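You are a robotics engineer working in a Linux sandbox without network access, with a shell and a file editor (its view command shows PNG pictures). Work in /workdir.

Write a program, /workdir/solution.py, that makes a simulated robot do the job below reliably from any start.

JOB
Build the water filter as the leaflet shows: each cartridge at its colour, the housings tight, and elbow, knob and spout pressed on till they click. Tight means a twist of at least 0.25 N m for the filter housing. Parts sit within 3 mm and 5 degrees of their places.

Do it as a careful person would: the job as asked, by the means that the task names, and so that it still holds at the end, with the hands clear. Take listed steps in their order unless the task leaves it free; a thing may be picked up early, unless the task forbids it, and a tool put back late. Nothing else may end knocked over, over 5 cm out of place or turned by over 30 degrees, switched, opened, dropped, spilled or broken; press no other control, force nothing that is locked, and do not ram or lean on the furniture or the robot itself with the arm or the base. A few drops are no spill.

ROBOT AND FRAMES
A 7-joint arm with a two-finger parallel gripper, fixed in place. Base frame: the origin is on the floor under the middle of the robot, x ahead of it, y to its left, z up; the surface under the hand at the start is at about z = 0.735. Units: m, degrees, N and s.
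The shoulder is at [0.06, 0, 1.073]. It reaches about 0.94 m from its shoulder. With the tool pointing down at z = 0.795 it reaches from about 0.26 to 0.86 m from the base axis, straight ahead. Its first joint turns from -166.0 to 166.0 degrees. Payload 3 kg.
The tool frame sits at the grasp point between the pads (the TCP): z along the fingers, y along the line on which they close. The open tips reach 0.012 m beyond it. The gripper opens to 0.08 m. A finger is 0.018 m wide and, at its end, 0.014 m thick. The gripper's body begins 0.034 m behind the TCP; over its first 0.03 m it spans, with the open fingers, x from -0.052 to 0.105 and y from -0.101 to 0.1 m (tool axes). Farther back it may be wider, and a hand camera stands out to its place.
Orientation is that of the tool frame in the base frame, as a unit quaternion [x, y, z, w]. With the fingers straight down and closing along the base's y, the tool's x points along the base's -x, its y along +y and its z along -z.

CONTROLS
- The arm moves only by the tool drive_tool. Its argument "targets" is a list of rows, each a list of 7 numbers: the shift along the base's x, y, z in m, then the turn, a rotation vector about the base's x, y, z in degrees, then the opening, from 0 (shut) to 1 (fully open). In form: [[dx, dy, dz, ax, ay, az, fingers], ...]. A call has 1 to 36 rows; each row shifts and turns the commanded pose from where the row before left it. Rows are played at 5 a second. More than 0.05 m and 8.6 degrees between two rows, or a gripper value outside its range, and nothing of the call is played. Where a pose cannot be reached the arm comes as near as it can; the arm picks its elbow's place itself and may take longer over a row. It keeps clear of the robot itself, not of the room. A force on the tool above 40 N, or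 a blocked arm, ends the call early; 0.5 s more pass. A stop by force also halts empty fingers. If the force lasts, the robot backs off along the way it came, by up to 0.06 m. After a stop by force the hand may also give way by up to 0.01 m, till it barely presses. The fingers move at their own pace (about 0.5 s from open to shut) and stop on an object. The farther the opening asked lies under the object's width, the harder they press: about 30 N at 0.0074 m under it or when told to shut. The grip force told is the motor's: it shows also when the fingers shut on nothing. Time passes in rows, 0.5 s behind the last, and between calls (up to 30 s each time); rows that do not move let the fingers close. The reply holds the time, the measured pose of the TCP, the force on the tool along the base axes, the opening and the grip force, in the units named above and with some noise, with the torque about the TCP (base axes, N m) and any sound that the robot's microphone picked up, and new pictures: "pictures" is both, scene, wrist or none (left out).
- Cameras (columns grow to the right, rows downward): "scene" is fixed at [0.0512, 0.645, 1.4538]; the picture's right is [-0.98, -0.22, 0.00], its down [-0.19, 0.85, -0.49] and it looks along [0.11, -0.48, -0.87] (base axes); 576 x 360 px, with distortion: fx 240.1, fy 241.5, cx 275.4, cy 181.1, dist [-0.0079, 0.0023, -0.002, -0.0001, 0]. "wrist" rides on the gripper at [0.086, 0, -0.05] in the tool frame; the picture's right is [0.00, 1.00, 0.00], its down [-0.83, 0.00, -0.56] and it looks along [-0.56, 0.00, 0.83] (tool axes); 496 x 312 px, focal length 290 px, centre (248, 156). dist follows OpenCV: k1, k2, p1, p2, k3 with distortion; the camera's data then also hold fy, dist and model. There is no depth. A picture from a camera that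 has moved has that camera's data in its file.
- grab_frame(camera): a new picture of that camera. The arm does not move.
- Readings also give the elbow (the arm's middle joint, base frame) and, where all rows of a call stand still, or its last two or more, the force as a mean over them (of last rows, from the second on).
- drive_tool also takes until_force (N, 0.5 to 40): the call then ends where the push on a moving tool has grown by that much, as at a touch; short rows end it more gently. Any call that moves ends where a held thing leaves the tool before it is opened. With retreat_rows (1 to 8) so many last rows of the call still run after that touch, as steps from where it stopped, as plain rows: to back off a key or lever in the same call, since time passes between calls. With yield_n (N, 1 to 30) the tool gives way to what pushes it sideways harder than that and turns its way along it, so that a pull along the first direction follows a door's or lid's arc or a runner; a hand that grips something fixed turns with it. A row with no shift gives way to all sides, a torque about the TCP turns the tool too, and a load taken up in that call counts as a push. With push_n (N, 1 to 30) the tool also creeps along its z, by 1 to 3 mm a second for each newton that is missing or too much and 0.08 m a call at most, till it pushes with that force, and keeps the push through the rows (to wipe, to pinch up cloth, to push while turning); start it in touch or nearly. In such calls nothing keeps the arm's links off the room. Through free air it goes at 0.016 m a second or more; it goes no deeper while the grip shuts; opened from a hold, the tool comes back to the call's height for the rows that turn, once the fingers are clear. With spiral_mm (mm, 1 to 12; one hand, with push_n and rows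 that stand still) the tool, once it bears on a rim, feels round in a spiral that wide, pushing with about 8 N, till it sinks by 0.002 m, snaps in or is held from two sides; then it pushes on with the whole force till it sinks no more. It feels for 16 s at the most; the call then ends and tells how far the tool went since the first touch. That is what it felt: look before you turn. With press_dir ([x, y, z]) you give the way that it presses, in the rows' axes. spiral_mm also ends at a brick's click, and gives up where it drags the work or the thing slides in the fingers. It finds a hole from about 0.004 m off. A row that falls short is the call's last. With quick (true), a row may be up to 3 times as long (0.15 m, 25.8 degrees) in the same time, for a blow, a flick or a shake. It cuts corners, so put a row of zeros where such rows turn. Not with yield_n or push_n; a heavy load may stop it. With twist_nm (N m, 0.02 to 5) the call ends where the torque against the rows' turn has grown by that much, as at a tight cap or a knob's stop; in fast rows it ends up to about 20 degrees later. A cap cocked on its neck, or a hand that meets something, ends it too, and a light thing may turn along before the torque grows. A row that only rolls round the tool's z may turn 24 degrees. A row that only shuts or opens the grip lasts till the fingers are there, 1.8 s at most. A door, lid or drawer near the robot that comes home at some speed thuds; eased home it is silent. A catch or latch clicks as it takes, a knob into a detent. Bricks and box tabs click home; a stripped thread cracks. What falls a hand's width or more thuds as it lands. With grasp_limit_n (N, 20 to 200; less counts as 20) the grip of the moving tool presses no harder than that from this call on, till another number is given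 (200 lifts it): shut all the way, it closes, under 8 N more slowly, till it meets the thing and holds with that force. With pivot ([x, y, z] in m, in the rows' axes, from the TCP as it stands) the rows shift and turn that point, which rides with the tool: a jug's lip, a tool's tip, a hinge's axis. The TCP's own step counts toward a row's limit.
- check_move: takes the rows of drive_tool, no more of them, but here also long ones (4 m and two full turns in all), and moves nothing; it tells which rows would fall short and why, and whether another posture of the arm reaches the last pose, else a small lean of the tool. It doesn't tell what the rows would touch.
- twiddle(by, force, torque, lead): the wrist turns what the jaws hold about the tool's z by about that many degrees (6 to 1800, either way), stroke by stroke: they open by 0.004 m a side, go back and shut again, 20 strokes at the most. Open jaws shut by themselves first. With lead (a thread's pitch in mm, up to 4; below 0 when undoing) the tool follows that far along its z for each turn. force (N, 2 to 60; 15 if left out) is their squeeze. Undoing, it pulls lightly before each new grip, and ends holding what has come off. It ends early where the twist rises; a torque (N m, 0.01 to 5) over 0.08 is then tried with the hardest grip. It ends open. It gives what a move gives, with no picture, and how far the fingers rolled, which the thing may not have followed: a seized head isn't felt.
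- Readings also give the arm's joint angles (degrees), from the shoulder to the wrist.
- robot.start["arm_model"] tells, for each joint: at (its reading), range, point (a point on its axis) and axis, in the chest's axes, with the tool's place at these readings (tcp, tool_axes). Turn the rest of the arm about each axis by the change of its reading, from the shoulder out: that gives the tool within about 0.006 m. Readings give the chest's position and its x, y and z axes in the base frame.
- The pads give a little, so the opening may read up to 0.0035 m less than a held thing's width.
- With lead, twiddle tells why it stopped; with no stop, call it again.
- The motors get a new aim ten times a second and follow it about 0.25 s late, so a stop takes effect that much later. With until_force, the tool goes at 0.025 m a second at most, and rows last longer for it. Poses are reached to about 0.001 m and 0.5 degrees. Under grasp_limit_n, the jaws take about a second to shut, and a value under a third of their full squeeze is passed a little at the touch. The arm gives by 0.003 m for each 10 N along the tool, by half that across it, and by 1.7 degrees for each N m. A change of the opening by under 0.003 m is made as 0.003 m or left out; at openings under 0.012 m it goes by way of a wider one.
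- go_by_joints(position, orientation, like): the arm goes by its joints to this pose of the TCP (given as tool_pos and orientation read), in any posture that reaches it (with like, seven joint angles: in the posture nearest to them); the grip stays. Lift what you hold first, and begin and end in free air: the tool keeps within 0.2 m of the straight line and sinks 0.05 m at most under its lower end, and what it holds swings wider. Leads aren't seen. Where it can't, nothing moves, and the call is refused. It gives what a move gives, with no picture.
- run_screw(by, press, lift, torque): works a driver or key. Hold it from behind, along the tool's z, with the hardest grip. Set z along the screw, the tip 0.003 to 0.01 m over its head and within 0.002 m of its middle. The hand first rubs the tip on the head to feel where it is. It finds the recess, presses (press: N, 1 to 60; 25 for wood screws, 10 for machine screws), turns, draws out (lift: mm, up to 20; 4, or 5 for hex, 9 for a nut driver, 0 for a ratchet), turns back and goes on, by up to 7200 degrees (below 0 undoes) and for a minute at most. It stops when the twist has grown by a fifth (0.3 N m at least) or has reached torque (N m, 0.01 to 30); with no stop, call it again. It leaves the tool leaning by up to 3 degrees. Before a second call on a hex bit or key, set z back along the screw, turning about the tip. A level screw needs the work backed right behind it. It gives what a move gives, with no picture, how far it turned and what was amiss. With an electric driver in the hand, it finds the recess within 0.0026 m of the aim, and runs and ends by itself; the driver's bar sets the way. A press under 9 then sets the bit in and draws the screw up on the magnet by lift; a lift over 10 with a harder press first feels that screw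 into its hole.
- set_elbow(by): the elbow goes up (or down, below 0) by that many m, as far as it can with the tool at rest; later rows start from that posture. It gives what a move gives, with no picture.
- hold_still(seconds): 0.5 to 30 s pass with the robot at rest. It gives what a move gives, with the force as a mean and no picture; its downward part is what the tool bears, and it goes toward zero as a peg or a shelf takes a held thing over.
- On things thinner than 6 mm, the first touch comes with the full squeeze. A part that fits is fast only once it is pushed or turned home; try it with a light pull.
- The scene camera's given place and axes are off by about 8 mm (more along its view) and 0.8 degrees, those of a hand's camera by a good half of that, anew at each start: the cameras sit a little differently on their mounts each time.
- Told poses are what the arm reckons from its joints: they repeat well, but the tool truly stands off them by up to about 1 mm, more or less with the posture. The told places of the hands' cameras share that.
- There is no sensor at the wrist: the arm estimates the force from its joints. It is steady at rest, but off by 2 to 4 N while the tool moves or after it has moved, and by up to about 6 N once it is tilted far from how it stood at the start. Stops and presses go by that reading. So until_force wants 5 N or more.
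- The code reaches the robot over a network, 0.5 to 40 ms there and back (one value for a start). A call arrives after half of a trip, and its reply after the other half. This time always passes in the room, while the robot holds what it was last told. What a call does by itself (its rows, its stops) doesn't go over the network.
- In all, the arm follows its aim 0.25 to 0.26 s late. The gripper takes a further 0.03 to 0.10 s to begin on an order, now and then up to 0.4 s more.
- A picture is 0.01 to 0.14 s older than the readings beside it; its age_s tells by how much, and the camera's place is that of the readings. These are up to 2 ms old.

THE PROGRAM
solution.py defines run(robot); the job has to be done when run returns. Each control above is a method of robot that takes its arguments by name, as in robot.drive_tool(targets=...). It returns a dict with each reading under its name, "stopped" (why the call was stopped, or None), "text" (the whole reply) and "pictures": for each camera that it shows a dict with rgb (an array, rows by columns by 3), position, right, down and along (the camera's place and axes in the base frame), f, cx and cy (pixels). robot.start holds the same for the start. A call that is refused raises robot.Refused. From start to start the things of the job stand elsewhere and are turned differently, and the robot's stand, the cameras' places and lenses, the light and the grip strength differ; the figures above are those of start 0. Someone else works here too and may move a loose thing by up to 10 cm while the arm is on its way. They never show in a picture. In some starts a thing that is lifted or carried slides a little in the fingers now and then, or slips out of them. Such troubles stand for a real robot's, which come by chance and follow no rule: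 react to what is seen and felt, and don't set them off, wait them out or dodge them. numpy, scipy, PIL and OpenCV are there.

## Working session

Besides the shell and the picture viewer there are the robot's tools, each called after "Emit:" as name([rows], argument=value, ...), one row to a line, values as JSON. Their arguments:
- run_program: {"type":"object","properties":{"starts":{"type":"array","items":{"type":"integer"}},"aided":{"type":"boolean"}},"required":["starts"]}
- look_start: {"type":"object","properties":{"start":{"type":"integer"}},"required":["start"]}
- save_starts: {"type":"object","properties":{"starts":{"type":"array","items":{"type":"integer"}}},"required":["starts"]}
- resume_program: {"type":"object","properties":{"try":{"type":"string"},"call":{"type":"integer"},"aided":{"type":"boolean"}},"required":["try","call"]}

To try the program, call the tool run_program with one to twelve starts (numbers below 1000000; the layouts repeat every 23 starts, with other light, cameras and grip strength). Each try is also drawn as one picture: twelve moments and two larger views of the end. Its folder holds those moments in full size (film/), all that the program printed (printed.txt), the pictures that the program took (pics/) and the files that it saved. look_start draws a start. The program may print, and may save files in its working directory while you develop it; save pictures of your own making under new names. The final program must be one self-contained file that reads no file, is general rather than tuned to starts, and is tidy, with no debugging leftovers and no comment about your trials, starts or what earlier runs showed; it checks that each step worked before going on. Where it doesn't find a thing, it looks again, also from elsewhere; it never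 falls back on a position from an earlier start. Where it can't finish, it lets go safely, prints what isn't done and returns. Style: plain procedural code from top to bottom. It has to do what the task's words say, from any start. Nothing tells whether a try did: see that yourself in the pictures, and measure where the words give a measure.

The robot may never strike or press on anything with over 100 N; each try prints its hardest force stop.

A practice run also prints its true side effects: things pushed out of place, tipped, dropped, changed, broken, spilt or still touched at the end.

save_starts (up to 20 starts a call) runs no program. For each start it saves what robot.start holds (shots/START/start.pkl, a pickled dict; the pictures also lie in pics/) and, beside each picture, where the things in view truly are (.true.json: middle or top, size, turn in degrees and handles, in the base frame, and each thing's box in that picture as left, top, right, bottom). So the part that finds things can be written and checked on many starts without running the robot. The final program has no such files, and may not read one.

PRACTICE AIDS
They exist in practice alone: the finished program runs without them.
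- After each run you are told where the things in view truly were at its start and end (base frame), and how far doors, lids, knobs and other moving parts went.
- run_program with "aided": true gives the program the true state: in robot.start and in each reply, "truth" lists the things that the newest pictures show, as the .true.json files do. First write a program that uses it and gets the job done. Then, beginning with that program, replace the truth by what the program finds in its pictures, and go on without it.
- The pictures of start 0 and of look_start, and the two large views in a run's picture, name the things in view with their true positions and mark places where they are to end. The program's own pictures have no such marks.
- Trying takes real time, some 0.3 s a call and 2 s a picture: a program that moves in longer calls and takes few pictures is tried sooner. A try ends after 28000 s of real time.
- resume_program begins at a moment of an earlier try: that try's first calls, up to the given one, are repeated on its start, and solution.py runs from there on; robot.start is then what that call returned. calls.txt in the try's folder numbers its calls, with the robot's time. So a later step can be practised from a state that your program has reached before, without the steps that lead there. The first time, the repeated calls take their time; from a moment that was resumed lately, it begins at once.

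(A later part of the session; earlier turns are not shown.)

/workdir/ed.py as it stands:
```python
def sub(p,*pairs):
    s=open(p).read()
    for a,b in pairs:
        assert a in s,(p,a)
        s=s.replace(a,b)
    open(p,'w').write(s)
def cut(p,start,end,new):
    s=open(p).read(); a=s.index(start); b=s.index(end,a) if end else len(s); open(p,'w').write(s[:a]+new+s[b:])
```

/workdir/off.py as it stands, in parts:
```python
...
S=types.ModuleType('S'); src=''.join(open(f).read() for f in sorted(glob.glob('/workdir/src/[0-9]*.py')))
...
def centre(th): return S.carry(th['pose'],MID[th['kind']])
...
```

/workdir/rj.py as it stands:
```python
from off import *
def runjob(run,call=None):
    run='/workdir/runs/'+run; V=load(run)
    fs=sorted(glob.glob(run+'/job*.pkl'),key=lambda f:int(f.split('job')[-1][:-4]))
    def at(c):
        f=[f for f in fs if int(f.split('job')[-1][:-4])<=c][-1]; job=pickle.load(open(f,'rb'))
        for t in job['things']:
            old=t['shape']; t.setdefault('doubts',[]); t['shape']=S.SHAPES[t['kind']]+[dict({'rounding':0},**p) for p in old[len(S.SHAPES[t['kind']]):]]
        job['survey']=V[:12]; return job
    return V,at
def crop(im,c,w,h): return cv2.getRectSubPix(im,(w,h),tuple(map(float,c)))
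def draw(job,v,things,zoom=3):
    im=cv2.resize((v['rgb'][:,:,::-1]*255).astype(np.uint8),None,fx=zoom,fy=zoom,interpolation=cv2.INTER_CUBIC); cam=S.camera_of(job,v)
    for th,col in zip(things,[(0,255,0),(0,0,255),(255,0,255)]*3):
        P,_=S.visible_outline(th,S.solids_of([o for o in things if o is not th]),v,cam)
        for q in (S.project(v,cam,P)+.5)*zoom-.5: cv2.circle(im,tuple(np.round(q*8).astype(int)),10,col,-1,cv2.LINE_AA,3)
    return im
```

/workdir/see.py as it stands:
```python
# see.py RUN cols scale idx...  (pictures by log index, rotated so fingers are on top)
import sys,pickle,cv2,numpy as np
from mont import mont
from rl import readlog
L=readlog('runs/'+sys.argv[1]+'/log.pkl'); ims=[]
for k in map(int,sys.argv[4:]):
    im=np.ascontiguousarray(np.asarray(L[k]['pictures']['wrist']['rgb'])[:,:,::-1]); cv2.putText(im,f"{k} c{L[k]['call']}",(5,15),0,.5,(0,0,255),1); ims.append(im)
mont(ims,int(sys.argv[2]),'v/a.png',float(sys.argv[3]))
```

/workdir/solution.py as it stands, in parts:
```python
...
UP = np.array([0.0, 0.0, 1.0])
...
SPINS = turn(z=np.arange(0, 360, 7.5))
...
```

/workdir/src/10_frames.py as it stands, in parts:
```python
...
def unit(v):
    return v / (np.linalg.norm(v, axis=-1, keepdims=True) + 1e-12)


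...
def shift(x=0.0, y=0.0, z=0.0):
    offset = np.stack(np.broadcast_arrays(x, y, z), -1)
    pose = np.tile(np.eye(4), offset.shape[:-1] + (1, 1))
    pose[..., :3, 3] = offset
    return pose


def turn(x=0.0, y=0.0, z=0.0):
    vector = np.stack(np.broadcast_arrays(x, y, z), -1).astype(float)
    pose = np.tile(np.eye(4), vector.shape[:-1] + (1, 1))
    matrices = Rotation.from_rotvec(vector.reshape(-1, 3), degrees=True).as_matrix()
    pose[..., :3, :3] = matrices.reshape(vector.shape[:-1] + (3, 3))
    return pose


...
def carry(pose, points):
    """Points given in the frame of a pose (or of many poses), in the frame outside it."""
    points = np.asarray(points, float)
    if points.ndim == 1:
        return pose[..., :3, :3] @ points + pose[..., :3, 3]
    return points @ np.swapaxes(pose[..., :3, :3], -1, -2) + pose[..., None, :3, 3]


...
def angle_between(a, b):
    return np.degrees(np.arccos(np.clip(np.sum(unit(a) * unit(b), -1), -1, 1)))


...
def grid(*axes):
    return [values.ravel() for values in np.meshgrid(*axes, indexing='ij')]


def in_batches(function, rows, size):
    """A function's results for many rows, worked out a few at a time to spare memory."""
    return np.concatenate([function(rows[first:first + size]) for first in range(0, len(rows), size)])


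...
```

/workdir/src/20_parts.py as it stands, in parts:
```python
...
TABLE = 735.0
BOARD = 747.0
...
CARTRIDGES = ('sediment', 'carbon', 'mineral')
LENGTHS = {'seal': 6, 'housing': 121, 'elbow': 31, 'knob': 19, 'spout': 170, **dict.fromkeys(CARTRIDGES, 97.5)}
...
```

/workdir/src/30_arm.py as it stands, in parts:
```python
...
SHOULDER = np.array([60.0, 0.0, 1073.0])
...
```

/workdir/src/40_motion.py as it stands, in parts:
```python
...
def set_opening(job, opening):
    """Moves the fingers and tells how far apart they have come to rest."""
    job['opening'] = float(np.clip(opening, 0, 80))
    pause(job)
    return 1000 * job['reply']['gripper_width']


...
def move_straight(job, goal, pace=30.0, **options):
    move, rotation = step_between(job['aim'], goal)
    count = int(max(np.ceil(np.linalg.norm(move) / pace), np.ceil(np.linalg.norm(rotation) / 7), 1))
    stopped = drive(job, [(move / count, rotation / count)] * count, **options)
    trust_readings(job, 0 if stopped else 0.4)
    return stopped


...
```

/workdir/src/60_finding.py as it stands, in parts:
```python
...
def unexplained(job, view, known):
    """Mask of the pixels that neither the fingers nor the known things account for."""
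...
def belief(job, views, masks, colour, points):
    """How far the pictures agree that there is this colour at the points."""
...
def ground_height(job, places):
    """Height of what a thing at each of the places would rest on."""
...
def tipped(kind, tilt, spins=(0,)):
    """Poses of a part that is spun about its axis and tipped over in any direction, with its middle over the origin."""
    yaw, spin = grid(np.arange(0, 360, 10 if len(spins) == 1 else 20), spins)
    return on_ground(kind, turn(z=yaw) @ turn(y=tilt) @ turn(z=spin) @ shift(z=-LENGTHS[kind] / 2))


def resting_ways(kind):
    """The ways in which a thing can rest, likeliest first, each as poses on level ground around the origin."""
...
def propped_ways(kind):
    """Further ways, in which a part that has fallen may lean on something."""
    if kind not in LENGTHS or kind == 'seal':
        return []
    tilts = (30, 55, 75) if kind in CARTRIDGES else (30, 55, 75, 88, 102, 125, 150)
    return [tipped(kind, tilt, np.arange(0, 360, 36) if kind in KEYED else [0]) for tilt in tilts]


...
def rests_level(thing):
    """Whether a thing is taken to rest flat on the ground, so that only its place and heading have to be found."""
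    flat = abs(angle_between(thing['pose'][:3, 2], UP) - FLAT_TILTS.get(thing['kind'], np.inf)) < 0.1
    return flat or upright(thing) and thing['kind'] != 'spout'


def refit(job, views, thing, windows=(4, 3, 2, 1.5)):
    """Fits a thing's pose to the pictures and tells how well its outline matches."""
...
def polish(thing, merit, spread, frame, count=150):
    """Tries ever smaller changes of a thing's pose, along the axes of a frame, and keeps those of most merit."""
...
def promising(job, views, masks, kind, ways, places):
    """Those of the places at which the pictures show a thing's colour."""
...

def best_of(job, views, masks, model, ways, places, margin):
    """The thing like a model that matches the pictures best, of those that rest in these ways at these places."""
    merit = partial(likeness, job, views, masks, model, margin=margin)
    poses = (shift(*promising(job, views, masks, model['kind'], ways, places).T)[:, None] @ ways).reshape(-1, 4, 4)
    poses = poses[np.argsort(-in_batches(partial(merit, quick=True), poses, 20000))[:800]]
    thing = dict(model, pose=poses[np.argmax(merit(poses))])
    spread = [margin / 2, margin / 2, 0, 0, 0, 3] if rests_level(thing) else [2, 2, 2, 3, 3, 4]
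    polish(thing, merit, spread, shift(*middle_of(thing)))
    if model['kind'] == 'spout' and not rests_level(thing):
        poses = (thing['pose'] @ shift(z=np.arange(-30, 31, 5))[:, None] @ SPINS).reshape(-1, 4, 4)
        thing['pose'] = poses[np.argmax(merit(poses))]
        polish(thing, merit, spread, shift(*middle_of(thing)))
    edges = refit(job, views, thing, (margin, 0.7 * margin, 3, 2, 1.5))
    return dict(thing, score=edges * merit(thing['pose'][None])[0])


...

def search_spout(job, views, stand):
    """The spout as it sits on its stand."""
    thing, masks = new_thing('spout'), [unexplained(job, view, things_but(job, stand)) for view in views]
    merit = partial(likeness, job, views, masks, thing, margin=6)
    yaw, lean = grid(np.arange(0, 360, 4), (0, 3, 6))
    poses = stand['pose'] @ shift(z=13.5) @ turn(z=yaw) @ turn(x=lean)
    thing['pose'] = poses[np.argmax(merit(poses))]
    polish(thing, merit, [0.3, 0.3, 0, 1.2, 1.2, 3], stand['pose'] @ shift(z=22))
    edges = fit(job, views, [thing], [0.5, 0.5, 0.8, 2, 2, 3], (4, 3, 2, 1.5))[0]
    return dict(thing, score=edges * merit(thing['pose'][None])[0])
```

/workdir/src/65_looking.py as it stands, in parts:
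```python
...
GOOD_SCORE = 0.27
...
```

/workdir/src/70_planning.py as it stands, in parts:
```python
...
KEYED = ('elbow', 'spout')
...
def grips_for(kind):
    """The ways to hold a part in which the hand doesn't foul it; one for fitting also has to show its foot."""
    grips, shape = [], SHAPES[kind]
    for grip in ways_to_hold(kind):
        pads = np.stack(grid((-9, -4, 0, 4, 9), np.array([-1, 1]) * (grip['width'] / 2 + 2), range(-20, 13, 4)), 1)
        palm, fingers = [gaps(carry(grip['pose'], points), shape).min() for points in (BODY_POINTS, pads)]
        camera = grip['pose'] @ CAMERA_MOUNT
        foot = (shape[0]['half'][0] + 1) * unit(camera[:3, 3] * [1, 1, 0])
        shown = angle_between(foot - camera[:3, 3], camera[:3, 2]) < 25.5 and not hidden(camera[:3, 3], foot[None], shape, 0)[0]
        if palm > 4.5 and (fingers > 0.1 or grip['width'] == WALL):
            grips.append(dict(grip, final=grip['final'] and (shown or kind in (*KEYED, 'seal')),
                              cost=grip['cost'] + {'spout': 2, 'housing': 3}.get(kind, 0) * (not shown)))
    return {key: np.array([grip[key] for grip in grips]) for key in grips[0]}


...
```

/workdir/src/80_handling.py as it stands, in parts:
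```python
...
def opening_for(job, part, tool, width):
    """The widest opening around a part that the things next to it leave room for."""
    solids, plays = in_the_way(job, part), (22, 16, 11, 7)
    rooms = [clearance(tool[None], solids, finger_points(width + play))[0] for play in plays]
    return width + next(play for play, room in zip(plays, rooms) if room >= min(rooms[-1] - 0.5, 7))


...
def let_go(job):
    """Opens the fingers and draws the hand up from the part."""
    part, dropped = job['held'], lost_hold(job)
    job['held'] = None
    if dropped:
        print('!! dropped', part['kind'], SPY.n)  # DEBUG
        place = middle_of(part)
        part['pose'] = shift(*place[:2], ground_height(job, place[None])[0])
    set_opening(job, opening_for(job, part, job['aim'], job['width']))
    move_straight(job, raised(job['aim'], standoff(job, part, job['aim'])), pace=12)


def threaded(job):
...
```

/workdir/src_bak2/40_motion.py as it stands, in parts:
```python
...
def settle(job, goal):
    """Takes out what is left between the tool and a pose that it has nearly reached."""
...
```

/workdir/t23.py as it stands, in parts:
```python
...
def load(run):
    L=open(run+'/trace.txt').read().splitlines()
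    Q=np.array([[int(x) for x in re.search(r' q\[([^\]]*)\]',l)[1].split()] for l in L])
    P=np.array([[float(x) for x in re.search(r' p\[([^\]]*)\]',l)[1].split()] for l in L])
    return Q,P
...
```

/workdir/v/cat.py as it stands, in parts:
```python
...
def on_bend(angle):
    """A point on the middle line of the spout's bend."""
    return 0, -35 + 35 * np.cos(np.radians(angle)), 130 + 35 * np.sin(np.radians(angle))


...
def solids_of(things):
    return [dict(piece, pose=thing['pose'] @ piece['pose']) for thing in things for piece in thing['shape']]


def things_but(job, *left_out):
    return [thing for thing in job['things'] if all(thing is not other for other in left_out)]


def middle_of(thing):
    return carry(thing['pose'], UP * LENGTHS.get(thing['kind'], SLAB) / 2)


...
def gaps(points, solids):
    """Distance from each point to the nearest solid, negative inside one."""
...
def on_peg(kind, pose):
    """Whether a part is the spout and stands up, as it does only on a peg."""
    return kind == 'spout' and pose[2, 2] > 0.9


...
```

```bash
cd /workdir && cat > e1.py <<'E'
from ed import *
sub('src/70_planning.py',("""        if palm > 4.5""","""        blind = not shown and (kind == 'spout' or kind == 'housing' and camera[2, 3] > 140)
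        if palm > 4.5"""),
("cost=grip['cost'] + {'spout': 2, 'housing': 3}.get(kind, 0) * (not shown)","cost=grip['cost'] + 2.5 * blind"))
E
PYTHONPATH=. python3 e1.py; python3 - <<'E'
from off import *
g=S.grips_for('housing')
for p,c,f in zip(g['pose'],g['cost'],g['final']):
    if c>2.4: print(round(np.degrees(np.arctan2(p[2,0],-p[2,2]))),round(p[2,3]),round(c,1),int(f),end=' | ')
E
echo; awk '/^\[778 p/{f=1} f' runs/035_start26/out.txt | cut -c1-200 | head -14; sed -n '780,797p' runs/035_start26/trace.txt | cut -c1-200;  awk '/^\[866 p/{f=1} f' runs/035_start27/out.txt | cut -c1-200 | head -12; python3 see.py 035_start26 2 1.2 224 225 226 227; cp v/a.png v/b.png;  python3 see.py 035_start27 2 1.2 243 244 245 246; python3 -c "
import cv2,numpy as np; cv2.imwrite('/workdir/v/a.png',np.vstack([cv2.imread('/workdir/v/b.png'),cv2.imread('/workdir/v/a.png')]))"
```

```text
50 95 3.6 0 | 60 94 3.6 0 | 70 94 3.6 0 | 80 92 3.1 0 | 80 93 3.6 0 | 90 92 3.1 0 | 90 92 3.6 0 | 100 91 3.6 0 | 80 76 3.0 0 | 90 75 2.5 0 | 90 75 3.0 0 | 100 74 3.0 0 | 80 59 3.0 0 | 90 58 2.5 0 | 90 58 3.0 0 | 
[778 p224] ('spout', 157, 24) at [ 643. -308.  763.] up-0.14 err [0.39 0.72 0.32] yaw 2.9 tilt 98/98 w10 cost 14.9 tilt 90 h 55 yaw 0 stop [ 724. -408.  760.] up 1.00
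   still_there 0.55 0.09 [ 0.19 -0.04  0.  ]
   gripped 9.1 32.6
   lower 29.5 [-0.38 -0.26] [3.3, 0.2, -0.4] 
   measure_grip [0.8  0.77] gain 0.02 [-0.07  0.08  0.54] [-0.   -0.24 -0.07] ERR [ 0.8  0.4 -0.1] tilt 0/0
   lower 17.3 [ 0.14 -0.54] [2.5, 0.4, 1.5] stopped in row 9: the force on the tool changed by as much as was asked; the commanded pose now lies on the row's line, as far along as the tool got
   lower 1.0 [-0.23  0.27] [1.4, -0.5, 0.3] stopped in row 16: the force on the tool changed by as much as was asked; the commanded pose now lies on the row's line, as far along as the tool got
   find_again spout 60 [0.08, 0.01, 0.02] moved [ 22.28  55.47 -19.56]
   find_again stand 130 [0.27, 0.54] moved [-1.14 -2.04  0.  ]
   find_again spout 220 [0.18, 0.01, 0.04] moved [ 85.68  66.63 -92.89]
   find_again spout 60 [0.21, 0.17, 0.0] moved [-1.12 -0.44  0.02]
[815 p236] ('spout', 157, 24) at [ 807. -343.  753.] up-0.10 err [ -5.51  -0.93 -50.58] yaw 171.7 tilt 96/96 NO PLAN
   find_again spout 60 [0.17, 0.16, 0.01] moved [-0.86  0.16  2.73]
[821 p239] ('spout', 157, 24) at [ 806. -343.  756.] up-0.18 err [ 1.56 -0.61  3.14] yaw 1.9 tilt 100/96 NO PLAN
782 12r d[ -0.7  -0.4 -45.7] a[0.  0.2 0. ] o17 {'until_force': 7.0} -> p[ 662.  -329.1  772.5] q[ 106  -68 -123   94  -76   54   61] f[1.6, 0.9, 1.9] w16.9 g0.0  
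783 1r d[0. 0. 0.] a[0. 0. 0.] o11  -> p[ 662.2 -329.1  772.6] q[ 106  -68 -123   93  -76   55   61] f[1.4, 0.8, 1.3] w10.9 g0.1  
784 1r d[0. 0. 0.] a[0. 0. 0.] o0  -> p[ 662.2 -329.1  772.6] q[ 106  -68 -123   93  -76   55   61] f[1.6, 0.7, 1.4] w9.1 g32.6  
785 4r d[ 0.  0. 32.] a[0. 0. 0.] o0 {'until_force': 9} -> p[ 661.5 -328.6  804.9] q[ 104  -66 -121   95  -73   57   60] f[0.8, 1.5, -1.1] w9.1 g32.9  
786 24r d[ 57.4 -82.8  50.8] a[110.2 -35.5 -54.1] o0  -> p[ 719.3 -411.9  856.2] q[ 100  -89 -117   66   29   58   61] f[0.7, 2.4, 0.0] w9.1 g33.5  
787 1r d[0. 0. 0.] a[0. 0. 0.] o0 {'pictures': 'wrist'} -> p[ 719.2 -412.   856. ] q[ 100  -89 -117   66   29   58   61] f[0.6, 2.4, 0.0] w9.1 g32.9  
788 3r d[ -0.1  -0.  -10.4] a[-0. -0. -0.] o0 {'until_force': 7.0} -> p[ 718.9 -412.1  845.2] q[ 102  -89 -120   64   32   60   59] f[3.3, 0.2, -0.4] w9.1 g32.7  
789 1r d[0. 0. 0.] a[0. 0. 0.] o0 {'pictures': 'wrist'} -> p[ 718.9 -412.1  845.3] q[ 102  -89 -120   64   32   60   59] f[3.2, 0.2, -0.4] w9.1 g32.8  
790 1r d[-0.5 -0.4  0.2] a[ 0.2 -0.2 -0.1] o0 {'until_force': 7.0} -> p[ 718.9 -412.1  844.8] q[ 102  -89 -120   64   32   60   59] f[3.3, -0.3, -1.1] w9.1 g32.5  
791 28r d[ -0.1  -0.1 -54.6] a[ 0.   0.1 -0. ] o0 {'until_force': 7.0} -> p[ 718.7 -412.9  833. ] q[ 103  -90 -120   62   32   61   59] f[2.5, 0.4, 1.5] w9.1 g32.9 stopped in row 9: the force on the t
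792 1r d[0.  0.  8.7] a[0. 0. 0.] o0  -> p[ 718.6 -412.6  841.6] q[ 102  -89 -120   63   32   60   59] f[3.1, 0.0, -1.9] w9.1 g33.6  
793 1r d[-1.2 -0.8  0.1] a[ 0.   0.1 -0.1] o0  -> p[ 717.9 -412.7  842. ] q[ 102  -89 -120   64   32   59   59] f[2.8, -0.3, -1.0] w9.1 g33.0  
794 26r d[ -0.2  -0.2 -51.1] a[-0.1 -0.   0.1] o0 {'until_force': 7.0} -> p[ 717.3 -413.2  816.7] q[ 105  -90 -124   60   35   62   57] f[1.4, -0.5, 0.3] w9.1 g32.9 stopped in row 16: the force on the
795 1r d[0. 0. 0.] a[0. 0. 0.] o32  -> p[ 717.3 -413.2  816.4] q[ 105  -91 -124   59   35   63   58] f[2.2, -0.3, -0.9] w32.0 g0.1  
796 12r d[  0.2  -0.2 141.2] a[0. 0. 0.] o32  -> p[ 717.5 -412.9  958.2] q[  98  -76 -119   74   39   57   63] f[2.2, 1.4, -3.2] w32.0 g0.0  
797 22r d[-12.1  75.1  42.2] a[-93.8  46.3  40.2] o32  -> p[ 705.6 -338.3  999.8] q[ 125  -40 -141   80  -31   66   65] f[0.8, -1.2, -0.1] w32.0 g0.1  
798 1r d[0. 0. 0.] a[0. 0. 0.] o32 {'pictures': 'wrist'} -> p[ 705.3 -338.3 1000.2] q[ 125  -40 -141   80  -31   66   65] f[1.1, -0.6, 0.0] w32.0 g0.1  
799 19r d[ -47.8 -106.     0.3] a[  2.6  -1.5 105. ] o32  -> p[ 658.  -443.5 1000.5] q[ 107  -53 -123   71  -39   73  -48] f[0.7, 0.1, -0.1] w32.0 g0.0  
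[866 p243] ('spout', 157, 24) at [768. 209. 758.] up-0.03 err [-0.51  0.3   0.16] yaw 50.9 tilt 92/93 w10 cost 15.6 tilt 60 h 111 yaw 0 stop [911. 205. 760.] up 1.00
   still_there 0.46 0.13 [-1.35 -0.02 -0.  ]
   gripped 8.8 36.2
   lower 29.9 [0.14 0.12] [-0.3, 0.2, 1.6] 
   measure_grip [0.44 0.66] gain 0.32 [-3.77 -0.    1.25] [-0.   -1.03  0.07] ERR [ 1.   0.8 -3.6] tilt 1/1
   lower -2.7 [ 0.64 -0.46] [1.7, -0.1, 1.6] stopped in row 19: the force on the tool changed by as much as was asked; the commanded pose now lies on the row's line, as far along as the tool got
   [call 882 heard thud]
   find_again spout 60 [0.03, 0.01, 0.02] moved [ 42.4   10.39 -71.81]
   find_again stand 130 [0.13, 0.69] moved [-0.04 -0.57  0.  ]
   find_again spout 220 [0.22, 0.0, 0.04] moved [ 22.68  95.74 -85.94]
   find_again spout 60 [0.14, 0.15, 0.0] moved [ 0.74  1.22 -1.56]
   find_again stand 130 [0.51, 0.66] moved [0.57 0.11 0.  ]
```

View /workdir/v/a.png

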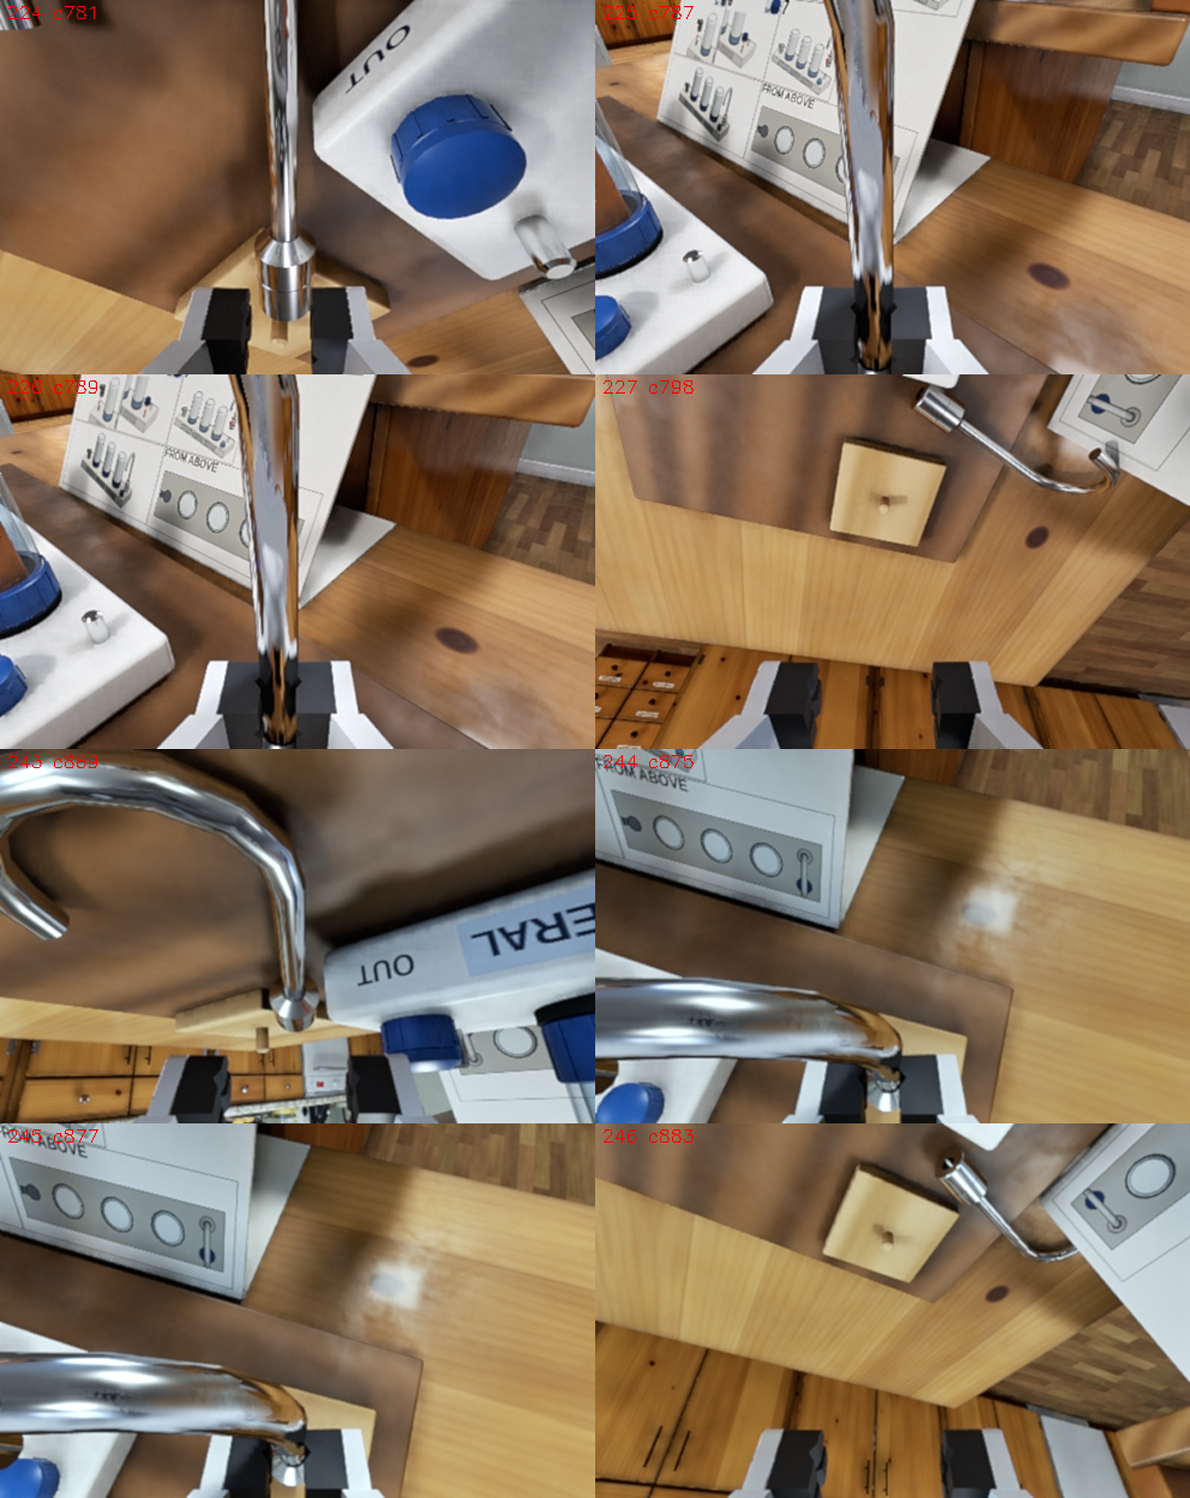

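```bash
cd /workdir && cat > e1.py <<'E'
from ed import *
sub('src/80_handling.py',("""    \"\"\"Opens the fingers and draws the hand up from the part.\"\"\"""","""    \"\"\"Opens the fingers and draws the hand up from the part; from under the spout's bend it first backs out.\"\"\""""),
("""    set_opening(job, opening_for(job, part, job['aim'], job['width']))
""","""    set_opening(job, opening_for(job, part, job['aim'], job['width']))
    if not dropped and on_peg(part['kind'], part['pose']) and angle_between(job['aim'][:3, 2], -UP) > 42:
        move_straight(job, job['aim'] @ shift(z=-45), pace=8)
"""))
E
PYTHONPATH=. python3 e1.py; python3 see.py 035_start24 3 0.9 237 238 239 240 241 242; cp v/a.png v/b.png;  python3 see.py 035_start41 3 0.9 309 310 311; cp v/a.png v/c.png; python3 see.py 035_start37 3 0.9 201 202 203; python3 -c "
import cv2,numpy as np; cv2.imwrite('/workdir/v/a.png',np.vstack([cv2.imread('/workdir/v/'+n+'.png') for n in 'bca']))"; cat mkset.py t16.py t19.py t20.py
```

```text
# collects (job, views, truth) cases for find_again of fallen parts
from t14 import *
import re
NAME={'spout':'spout','knob':'tap knob','elbow':'inlet elbow'}
cases=[]
for run in sys.argv[2:]:
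    run=run.split('/')[-1]; L=readlog(f'runs/{run}/log.pkl'); calls=sorted(int(f.split('job')[-1][:-4]) for f in glob.glob(f'runs/{run}/job*.pkl'))
    txt=open(f'runs/{run}/out.txt').read()
    for kind,name in NAME.items():
        drops=[int(m) for m in re.findall(rf'!! dropped {kind} (\d+)',txt)]
        seen=set(); n=0
        for k in range(len(L)-2):
            if not drops or L[k]['call']<drops[0] or n>=(3 if kind=='spout' else 4): continue
            T=[[t for t in l['truth'] if t['name']==name] for l in L[k:k+3]]
            if not all(T) or L[k+2]['call']-L[k]['call']>6 or min(l['width'] for l in L[k:k+3])<.012: continue
            c=np.array(T[0][0]['centre'])*1000
            if np.linalg.norm(np.array(T[2][0]['centre'])*1000-c)>1 or c[2]>800 or (kind!='spout' and T[0][0]['tilt']<3): continue
            job=pickle.load(open(f"runs/{run}/job{max(x for x in calls if x<=L[k]['call'])}.pkl",'rb'))
            V=[S.read_picture(dict(l,gripper_width=l['width'])) for l in L[k:k+3]]
            d=[np.linalg.norm(S.camera_of(job,v)[:3,3]-c) for v in V]; off=[np.linalg.norm(S.project(v,S.camera_of(job,v),c)-v['centre']) for v in V]
            key=(tuple(np.round(c/8)),max(d)>400)
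            if max(d)>560 or max(off)>130 or key in seen: continue
            seen.add(key); n+=1
            cases.append(dict(run=run,k=k,kind=kind,job=job,logs=L[k:k+3],truth=T[0][0],d=max(d)))
            print(run,k,kind,c.round(),T[0][0]['tilt'],round(max(d)))
pickle.dump(cases,open(sys.argv[1],'wb'))
from t14 import *
C=pickle.load(open('v/fallen.pkl','rb')); ims=[]
def prep(c):
    job=pickle.loads(pickle.dumps(c['job'])); job['held']=None
    for t in job['things']:
        old=t['shape']; t['shape']=S.SHAPES[t['kind']]+old[len(S.SHAPES[t['kind']]):]
    V=[S.read_picture(dict(l,gripper_width=l['width'])) for l in c['logs']]
    th=S.first_of(job,c['kind']); tc=np.array(c['truth']['centre'])*1000
    return job,V,th,tc
if __name__=='__main__':
  for i,c in enumerate(C):
    if c['kind'] not in sys.argv[1]: continue
    job,V,th,tc=prep(c); t0=time.process_time()
    f=S.search(dict(job,things=S.things_but(job,th)),V,th,tc+[20,-15,0],90 if c['kind']=='spout' else 60)
    if c['kind']=='knob': f['pose']=S.right_way_round(job,V,f)
    print(i,c['run'],c['k'],c['kind'],'d',round(c['d']),'score',round(float(f['score']),2),'err',(centre(f)-tc).round(1),'tilt',round(S.angle_between(f['pose'][:3,2],S.UP)),c['truth']['tilt'],f'{time.process_time()-t0:.1f}s')
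from t16 import *
from rj import draw
ims=[]
for i in map(int,sys.argv[1:]):
    c=C[i]; job,V,th,tc=prep(c); f=S.search(dict(job,things=S.things_but(job,th)),V,th,tc+[20,-15,0],90)
    for v in V:
        im=draw(job,v,[f],2); q=S.project(v,S.camera_of(job,v),tc)*2; ims.append(cv2.getRectSubPix(im,(400,300),tuple(map(float,q))))
mont(ims,3,'v/a.png')
from t16 import *
for i,c in enumerate(C):
    if c['kind'] not in sys.argv[1] or c['d']>float(sys.argv[2]): continue
    job,V,th,tc=prep(c); job['survey']=jobat(c['run'],min(int(f.split('job')[-1][:-4]) for f in glob.glob(f"runs/{c['run']}/job*.pkl")))['survey']
    job['things']=[t for t in job['things'] if t is th or not t['failures']]
    f=S.search(dict(job,things=S.things_but(job,th)),V,th,tc+[20,-15,0],90)
    th['pose']=S.right_way_round(job,V,f) if c['kind']=='knob' else f['pose']; th['misses']=[]
    t0=time.process_time(); plan=S.plan_task(job,TASK[c['kind']],th)
    print(i,c['run'],c['kind'],tc.round(),c['truth']['tilt'],tell(plan),f'{time.process_time()-t0:.1f}s',flush=True)
```

View /workdir/v/a.png

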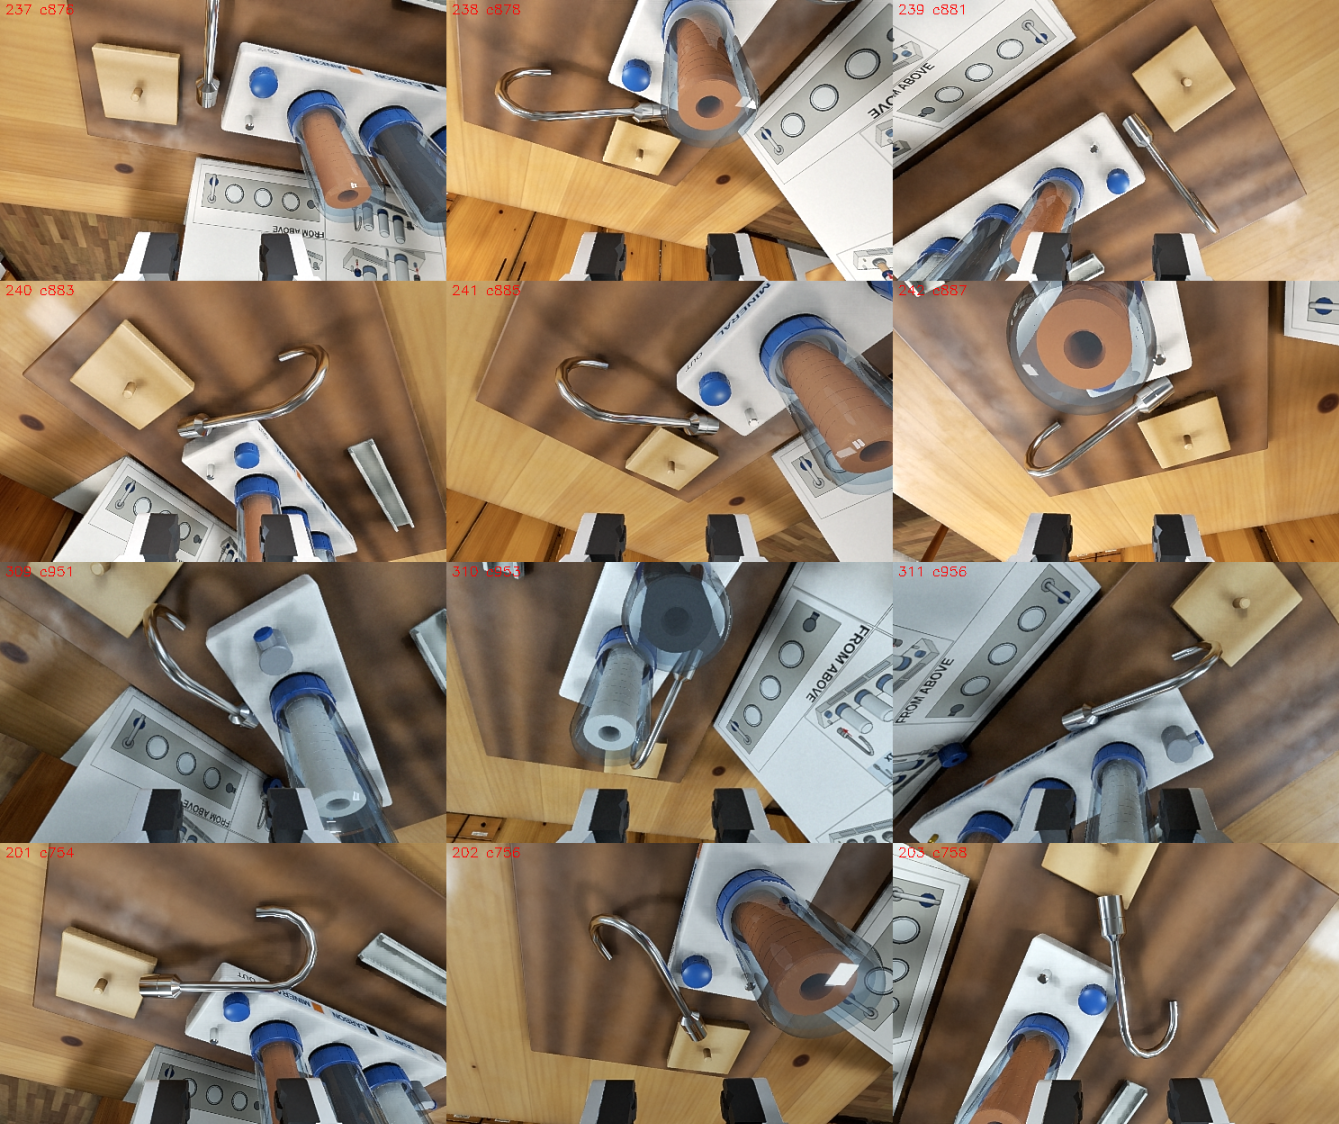

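```bash
cd /workdir && python3 mkset.py v/fallen2.pkl runs/035_* | grep spout; python3 - <<'E'
import pickle
A=[c for f in ('v/fallen.pkl','v/fallen2.pkl') for c in pickle.load(open(f,'rb'))]
pickle.dump([c for c in A if c['kind']=='spout'],open('v/spouts.pkl','wb')); print(len(A))
E
sed -i "s#C=pickle.load(open('v/fallen.pkl','rb'))#C=pickle.load(open(os.environ.get('SET','v/fallen.pkl'),'rb'))#" t16.py; SET=v/spouts.pkl python3 t16.py spout
```

```text
035_start23 188 spout [773. 280. 756.] 93 470
035_start23 192 spout [773. 280. 756.] 93 366
035_start24 238 spout [754. 286. 771.] 61 343
035_start24 247 spout [754. 286. 771.] 61 523
035_start25 194 spout [755. 300. 768.] 82 352
035_start25 201 spout [748. 312. 767.] 70 465
035_start25 202 spout [748. 312. 767.] 70 315
035_start26 217 spout [ 619. -328.  763.] 98 431
035_start26 219 spout [ 619. -328.  763.] 98 391
035_start26 228 spout [ 816. -327.  777.] 96 390
035_start27 236 spout [772. 178. 756.] 93 424
035_start27 238 spout [772. 178. 756.] 93 381
035_start27 247 spout [922. 330. 752.] 97 406
035_start28 195 spout [716. 253. 771.] 88 396
035_start28 212 spout [555.  88. 744.] 93 278
035_start34 348 spout [797. 270. 756.] 93 450
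035_start34 351 spout [797. 270. 756.] 93 400
035_start37 196 spout [816. 159. 769.] 80 411
035_start37 199 spout [816. 159. 769.] 80 373
035_start37 206 spout [830. 138. 756.] 93 493
035_start41 301 spout [765. 366. 771.] 61 436
035_start41 308 spout [765. 366. 771.] 61 382
035_start41 328 spout [746. 323. 774.] 94 356
035_start43 324 spout [771. 189. 769.] 81 398
035_start43 335 spout [707. -87. 744.] 93 259
035_start44 189 spout [751. 228. 771.] 61 373
035_start44 197 spout [751. 228. 771.] 61 485
035_start44 209 spout [904. 228. 775.] 50 309
123
0 034_start0 364 spout d 399 score 0.29 err [-2.5 -0.2  1.4] tilt 102 98 2.1s
1 034_start0 374 spout d 262 score 0.32 err [1.1 0.5 0.2] tilt 93 93 1.9s
2 034_start0 380 spout d 257 score 0.32 err [ 1.2 -0.4 -0.3] tilt 93 93 1.8s
3 034_start12 376 spout d 423 score 0.28 err [-1.6 -1.6  4.3] tilt 96 93 2.3s
4 034_start12 379 spout d 394 score 0.3 err [-0.9 -0.9  0.9] tilt 93 93 2.2s
5 034_start12 386 spout d 504 score 0.29 err [-1.6 -1.1  0.5] tilt 93 93 2.1s
6 034_start14 631 spout d 339 score 0.38 err [-0.3  0.4  0.3] tilt 93 93 1.9s
7 034_start19 272 spout d 387 score 0.16 err [23.  26.  44.8] tilt 71 68 2.1s
8 034_start19 282 spout d 493 score 0.16 err [14.9 30.2 70.8] tilt 68 68 2.1s
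9 034_start20 552 spout d 431 score 0.31 err [1.9 0.7 0.9] tilt 93 93 1.9s
10 034_start20 554 spout d 396 score 0.34 err [1.6 1.8 2.2] tilt 93 93 2.1s
11 034_start20 565 spout d 264 score 0.36 err [1.2 1.1 0.7] tilt 93 93 1.9s
12 034_start22 275 spout d 423 score 0.3 err [-0.7 -0.3  1.3] tilt 93 93 2.1s
13 034_start22 277 spout d 399 score 0.32 err [-0.1 -0.1  0.7] tilt 93 93 2.1s
14 034_start22 288 spout d 260 score 0.32 err [0.3 0.1 1.5] tilt 93 93 1.9s
15 034_start5 572 spout d 425 score 0.31 err [-1.8 -2.4  1. ] tilt 93 93 2.0s
16 034_start5 575 spout d 399 score 0.29 err [-0.9 -2.   1. ] tilt 93 93 2.1s
17 034_start5 583 spout d 257 score 0.29 err [-1.5 -1.1  0.8] tilt 93 93 2.0s
18 034_start7 247 spout d 489 score 0.36 err [ 1.3 -1.2  1.2] tilt 93 93 1.9s
19 034_start7 251 spout d 365 score 0.27 err [ 0.6 -0.1  0.7] tilt 93 93 1.9s
20 034_start7 258 spout d 281 score 0.24 err [-0.3  0.5 -0.1] tilt 93 93 1.9s
21 035_start23 188 spout d 470 score 0.31 err [-1.2  0.2  1.2] tilt 93 93 2.0s
22 035_start23 192 spout d 366 score 0.3 err [-1.1  0.1 -0. ] tilt 93 93 2.0s
23 035_start24 238 spout d 343 score 0.11 err [50.9 58.  69.6] tilt 30 61 1.9s
24 035_start24 247 spout d 523 score 0.15 err [-4.9 51.  60.3] tilt 37 61 2.0s
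25 035_start25 194 spout d 352 score 0.28 err [-1.   0.8  0.2] tilt 82 82 2.2s
26 035_start25 201 spout d 465 score 0.24 err [-1.8  0.2  1.4] tilt 70 70 2.2s
27 035_start25 202 spout d 315 score 0.29 err [-0.3  0.2  1.4] tilt 70 70 2.2s
28 035_start26 217 spout d 431 score 0.34 err [0.9 0.7 0.6] tilt 98 98 2.1s
29 035_start26 219 spout d 391 score 0.33 err [1.5 0.5 0.3] tilt 98 98 2.2s
30 035_start26 228 spout d 390 score 0.24 err [ 1.5 -1.1  2.2] tilt 102 96 1.9s
31 035_start27 236 spout d 424 score 0.29 err [0.6 0.2 1.3] tilt 93 93 2.1s
32 035_start27 238 spout d 381 score 0.3 err [0.5 0.1 0.7] tilt 93 93 2.3s
33 035_start27 247 spout d 406 score 0.13 err [-6.3 -3.6  4.9] tilt 93 97 1.9s
34 035_start28 195 spout d 396 score 0.28 err [-0.7 -0.1  0.5] tilt 89 88 2.0s
35 035_start28 212 spout d 278 score 0.34 err [ 0.7  0.2 -0. ] tilt 93 93 1.8s
36 035_start34 348 spout d 450 score 0.29 err [ 1.8 -0.8  1.3] tilt 93 93 2.1s
37 035_start34 351 spout d 400 score 0.3 err [ 0.9 -0.5  0.8] tilt 93 93 2.0s
38 035_start37 196 spout d 411 score 0.25 err [ 9.6  4.  -8.3] tilt 74 80 2.1s
39 035_start37 199 spout d 373 score 0.34 err [-0.5  2.4 -0.8] tilt 80 80 2.3s
40 035_start37 206 spout d 493 score 0.33 err [-0.1  1.3  0.2] tilt 93 93 2.3s
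41 035_start41 301 spout d 436 score 0.06 err [ 23.2 -81.2  -1.9] tilt 93 61 2.0s
42 035_start41 308 spout d 382 score 0.24 err [-0.7 13.3  0.7] tilt 55 61 2.4s
43 035_start41 328 spout d 356 score 0.24 err [-0.4 -0.  -0.1] tilt 94 94 2.4s
44 035_start43 324 spout d 398 score 0.22 err [ 4.2 -3.  -2.3] tilt 78 81 2.4s
45 035_start43 335 spout d 259 score 0.34 err [-0.  -0.8  1.3] tilt 94 93 2.0s
46 035_start44 189 spout d 373 score 0.29 err [-1.9  2.2  1.9] tilt 60 61 2.1s
47 035_start44 197 spout d 485 score 0.14 err [ 0.8 52.3 46.9] tilt 53 61 2.1s
48 035_start44 209 spout d 309 score 0.29 err [0.  1.1 1.6] tilt 49 50 2.1s
```

```bash
cd /workdir && cat > e1.py <<'E'
from ed import *
sub('src/60_finding.py',
("""    if kind not in LENGTHS or kind == 'seal':
        return []
    tilts = (30, 55, 75) if kind in CARTRIDGES else (30, 55, 75, 88, 102, 125, 150)
    return [tipped(kind, tilt, np.arange(0, 360, 36) if kind in KEYED else [0]) for tilt in tilts]
""","""    if kind not in LENGTHS or kind in ('seal', 'spout'):
        return []
    tilts = (30, 55, 75) if kind in CARTRIDGES else (30, 55, 75, 88, 102, 125, 150)
    return [tipped(kind, tilt, np.arange(0, 360, 36) if kind == 'elbow' else [0]) for tilt in tilts]
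"""))
cut('src/60_finding.py','def best_of(','def search_spout(','''def settle(job, views, masks, model, poses, margin):
    """The thing like a model that matches the pictures best, from the best of some poses on, with its score."""
    merit = partial(likeness, job, views, masks, model, margin=margin)
    thing = dict(model, pose=poses[np.argmax(merit(poses))])
    spread = [margin / 2, margin / 2, 0, 0, 0, 3] if rests_level(thing) else [2, 2, 2, 3, 3, 4]
    polish(thing, merit, spread, shift(*middle_of(thing)))
    edges = refit(job, views, thing, (margin, 0.7 * margin, 3, 2, 1.5))
    return dict(thing, score=edges * merit(thing['pose'][None])[0])


def best_of(job, views, masks, model, ways, places, margin):
    """The thing like a model that matches the pictures best, of those that rest in these ways at these places."""
    poses = (shift(*promising(job, views, masks, model['kind'], ways, places).T)[:, None] @ ways).reshape(-1, 4, 4)
    scores = in_batches(partial(likeness, job, views, masks, model, margin=margin, quick=True), poses, 20000)
    return settle(job, views, masks, model, poses[np.argsort(-scores)[:800]], margin)


def trace_spout(job, views, masks, model, centre):
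    """The spout near a place, leaning in any way: first straight runs of chrome are found, then the bend at an end."""
    def best(sets, count):
        scores = in_batches(lambda some: belief(job, views, masks, 'gleam', some).mean(1), sets, 10000)
        return np.argsort(-scores)[:count]
    span = np.arange(-140, 141, 4)
    points = np.stack(grid(centre[0] + span, centre[1] + span, np.arange(TABLE + 4, BOARD + 130, 4)), 1)
    points = points[best(points[:, None], 20000)]
    points = points[gaps(points, solids_of(job['things'])) > 2][:3000]
    starts, ends = np.random.default_rng(0).choice(points, (2, 60000))
    ways = unit(ends - starts)
    runs = best(starts[:, None] + np.arange(0, 101, 10)[:, None] * ways[:, None], 40)
    swings = unit(np.cross(UP, ways[runs])) * angle_between(UP, ways[runs])[:, None]
    axes = shift(*(starts + 50 * ways)[runs].T) @ turn(*swings.T)
    placings = turn(x=[0, 180])[:, None, None] @ shift(z=np.arange(-105, -40, 6))[:, None] @ SPINS
    poses = (axes[:, None] @ placings.reshape(-1, 4, 4)).reshape(-1, 4, 4)
    line = [(0, 0, z) for z in range(5, 130, 15)] + [on_bend(angle) for angle in range(0, 211, 15)]
    return settle(job, views, masks, model, poses[best(carry(poses, line), 800)], 5)


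def search(job, views, model, centre, radius):
    """The likeliest thing like a model within a radius that isn't known yet, with a score up to one."""
    kind, masks = model['kind'], [unexplained(job, view, things_but(job, job['held'])) for view in views]
    margin = {'board': 14, 'base': 10}.get(kind, 5)
    span = np.arange(-radius, radius, 0.8 * margin)
    places = np.stack(grid(centre[0] + span, centre[1] + span, [0]), 1)
    places = places[(np.hypot(*(places - centre)[:, :2].T) < radius) & (np.hypot(*(places - SHOULDER)[:, :2].T) < 1100)]
    places[:, 2] = BOARD if kind in ('board', 'base') else ground_height(job, places)
    if kind == 'stand' and (places[:, 2] > TABLE).any():
        places = places[places[:, 2] > TABLE]
    found, propped = [best_of(job, views, masks, model, ways, places, margin) for ways in resting_ways(kind)], []
    if kind == 'spout':
        propped = [trace_spout(job, views, masks, model, place) for place in (centre, *map(middle_of, found))]
    elif max(thing['score'] for thing in found) < GOOD_SCORE:
        places = np.vstack([places, places[places[:, 2] > BOARD] * [1, 1, 0] + BOARD * UP])
        propped = [best_of(job, views, masks, model, ways, places, margin) for ways in propped_ways(kind)]
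    found += [dict(thing, score=thing['score'] - 0.03) for thing in propped]
    return max(found, key=lambda thing: thing['score'] + 0.03 * (thing is found[0]))


''')
E
PYTHONPATH=. python3 e1.py; SET=v/spouts.pkl python3 t16.py spout | cut -d' ' -f1,2,6-
```

```text
0 034_start0 399 score 0.32 err [-1.2  0.2  0.1] tilt 100 98 1.7s
1 034_start0 262 score 0.32 err [1.1 0.5 0.2] tilt 93 93 1.7s
2 034_start0 257 score 0.32 err [ 1.2 -0.4 -0.3] tilt 93 93 1.7s
3 034_start12 423 score 0.28 err [-1.6 -1.6  4.3] tilt 96 93 1.7s
4 034_start12 394 score 0.3 err [-0.9 -0.9  0.9] tilt 93 93 1.6s
5 034_start12 504 score 0.29 err [-1.6 -1.1  0.5] tilt 93 93 1.7s
6 034_start14 339 score 0.38 err [-0.3  0.4  0.3] tilt 93 93 1.7s
7 034_start19 387 score 0.28 err [-0.5  2.5  1.3] tilt 68 68 1.7s
8 034_start19 493 score 0.22 err [ 0.5  3.2 -0.2] tilt 65 68 1.7s
9 034_start20 431 score 0.31 err [1.9 0.7 0.9] tilt 93 93 1.6s
10 034_start20 396 score 0.34 err [1.6 1.9 2.1] tilt 93 93 1.5s
11 034_start20 264 score 0.36 err [1.2 1.1 0.7] tilt 93 93 1.5s
12 034_start22 423 score 0.3 err [-0.7 -0.3  1.3] tilt 93 93 1.6s
13 034_start22 399 score 0.32 err [-0.1 -0.1  0.7] tilt 93 93 1.6s
14 034_start22 260 score 0.32 err [0.3 0.1 1.5] tilt 93 93 1.7s
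15 034_start5 425 score 0.31 err [-1.8 -2.4  1. ] tilt 93 93 1.8s
16 034_start5 399 score 0.29 err [-0.9 -2.   1. ] tilt 93 93 1.7s
17 034_start5 257 score 0.29 err [-1.5 -1.1  0.8] tilt 93 93 1.7s
18 034_start7 489 score 0.36 err [ 1.3 -1.2  1.2] tilt 93 93 1.7s
19 034_start7 365 score 0.27 err [ 0.6 -0.1  0.7] tilt 93 93 1.7s
20 034_start7 281 score 0.24 err [-0.3  0.5 -0.1] tilt 93 93 1.6s
21 035_start23 470 score 0.31 err [-1.2  0.2  1.2] tilt 93 93 1.6s
22 035_start23 366 score 0.3 err [-1.1  0.1 -0. ] tilt 93 93 1.8s
23 035_start24 343 score 0.35 err [-0.7  0.2  2.2] tilt 61 61 1.8s
24 035_start24 523 score 0.21 err [-4.1  4.2  1.9] tilt 61 61 1.8s
25 035_start25 352 score 0.29 err [-0.8 -0.2  1. ] tilt 82 82 1.8s
26 035_start25 465 score 0.24 err [-1.9  0.2  1.5] tilt 70 70 1.7s
27 035_start25 315 score 0.3 err [-0.3  0.2  1.3] tilt 70 70 1.7s
28 035_start26 431 score 0.33 err [0.8 0.6 1.5] tilt 101 98 1.7s
29 035_start26 391 score 0.33 err [1.5 0.5 0.3] tilt 98 98 1.6s
30 035_start26 390 score 0.24 err [ 1.8 -1.1  1.9] tilt 103 96 1.6s
31 035_start27 424 score 0.29 err [0.6 0.2 1.3] tilt 93 93 1.5s
32 035_start27 381 score 0.3 err [0.5 0.1 0.7] tilt 93 93 1.6s
33 035_start27 406 score 0.19 err [-0.5 -0.3  2.2] tilt 96 97 1.5s
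34 035_start28 396 score 0.28 err [-0.7 -0.   0.5] tilt 88 88 1.6s
35 035_start28 278 score 0.34 err [ 0.7  0.2 -0. ] tilt 93 93 1.5s
36 035_start34 450 score 0.29 err [ 1.8 -0.8  1.3] tilt 93 93 1.5s
37 035_start34 400 score 0.3 err [ 0.9 -0.5  0.8] tilt 93 93 1.5s
38 035_start37 411 score 0.28 err [-0.6  0.1  0.9] tilt 81 80 1.6s
39 035_start37 373 score 0.33 err [-0.5  2.6 -1. ] tilt 80 80 1.5s
40 035_start37 493 score 0.33 err [-0.1  1.3  0.2] tilt 93 93 1.5s
41 035_start41 436 score 0.14 err [  7.3  15.  -28.4] tilt 138 61 1.5s
42 035_start41 382 score 0.21 err [-23.1   7.7  46.4] tilt 67 61 1.6s
43 035_start41 356 score 0.24 err [-0.4 -0.1 -0.1] tilt 94 94 1.6s
44 035_start43 398 score 0.21 err [-38.3 -16.4 -35.6] tilt 38 81 1.6s
45 035_start43 259 score 0.34 err [-0.  -0.7  1.5] tilt 94 93 1.6s
46 035_start44 373 score 0.32 err [-1.   1.   1.9] tilt 61 61 1.6s
47 035_start44 485 score 0.25 err [-3.3  5.3  5.9] tilt 64 61 1.5s
48 035_start44 309 score 0.12 err [ 5.  27.8 -4.7] tilt 37 50 1.6s
```

```bash
cd /workdir && SET=v/spouts.pkl python3 t19.py 41 42 44 48
```

```text
(no output)
```

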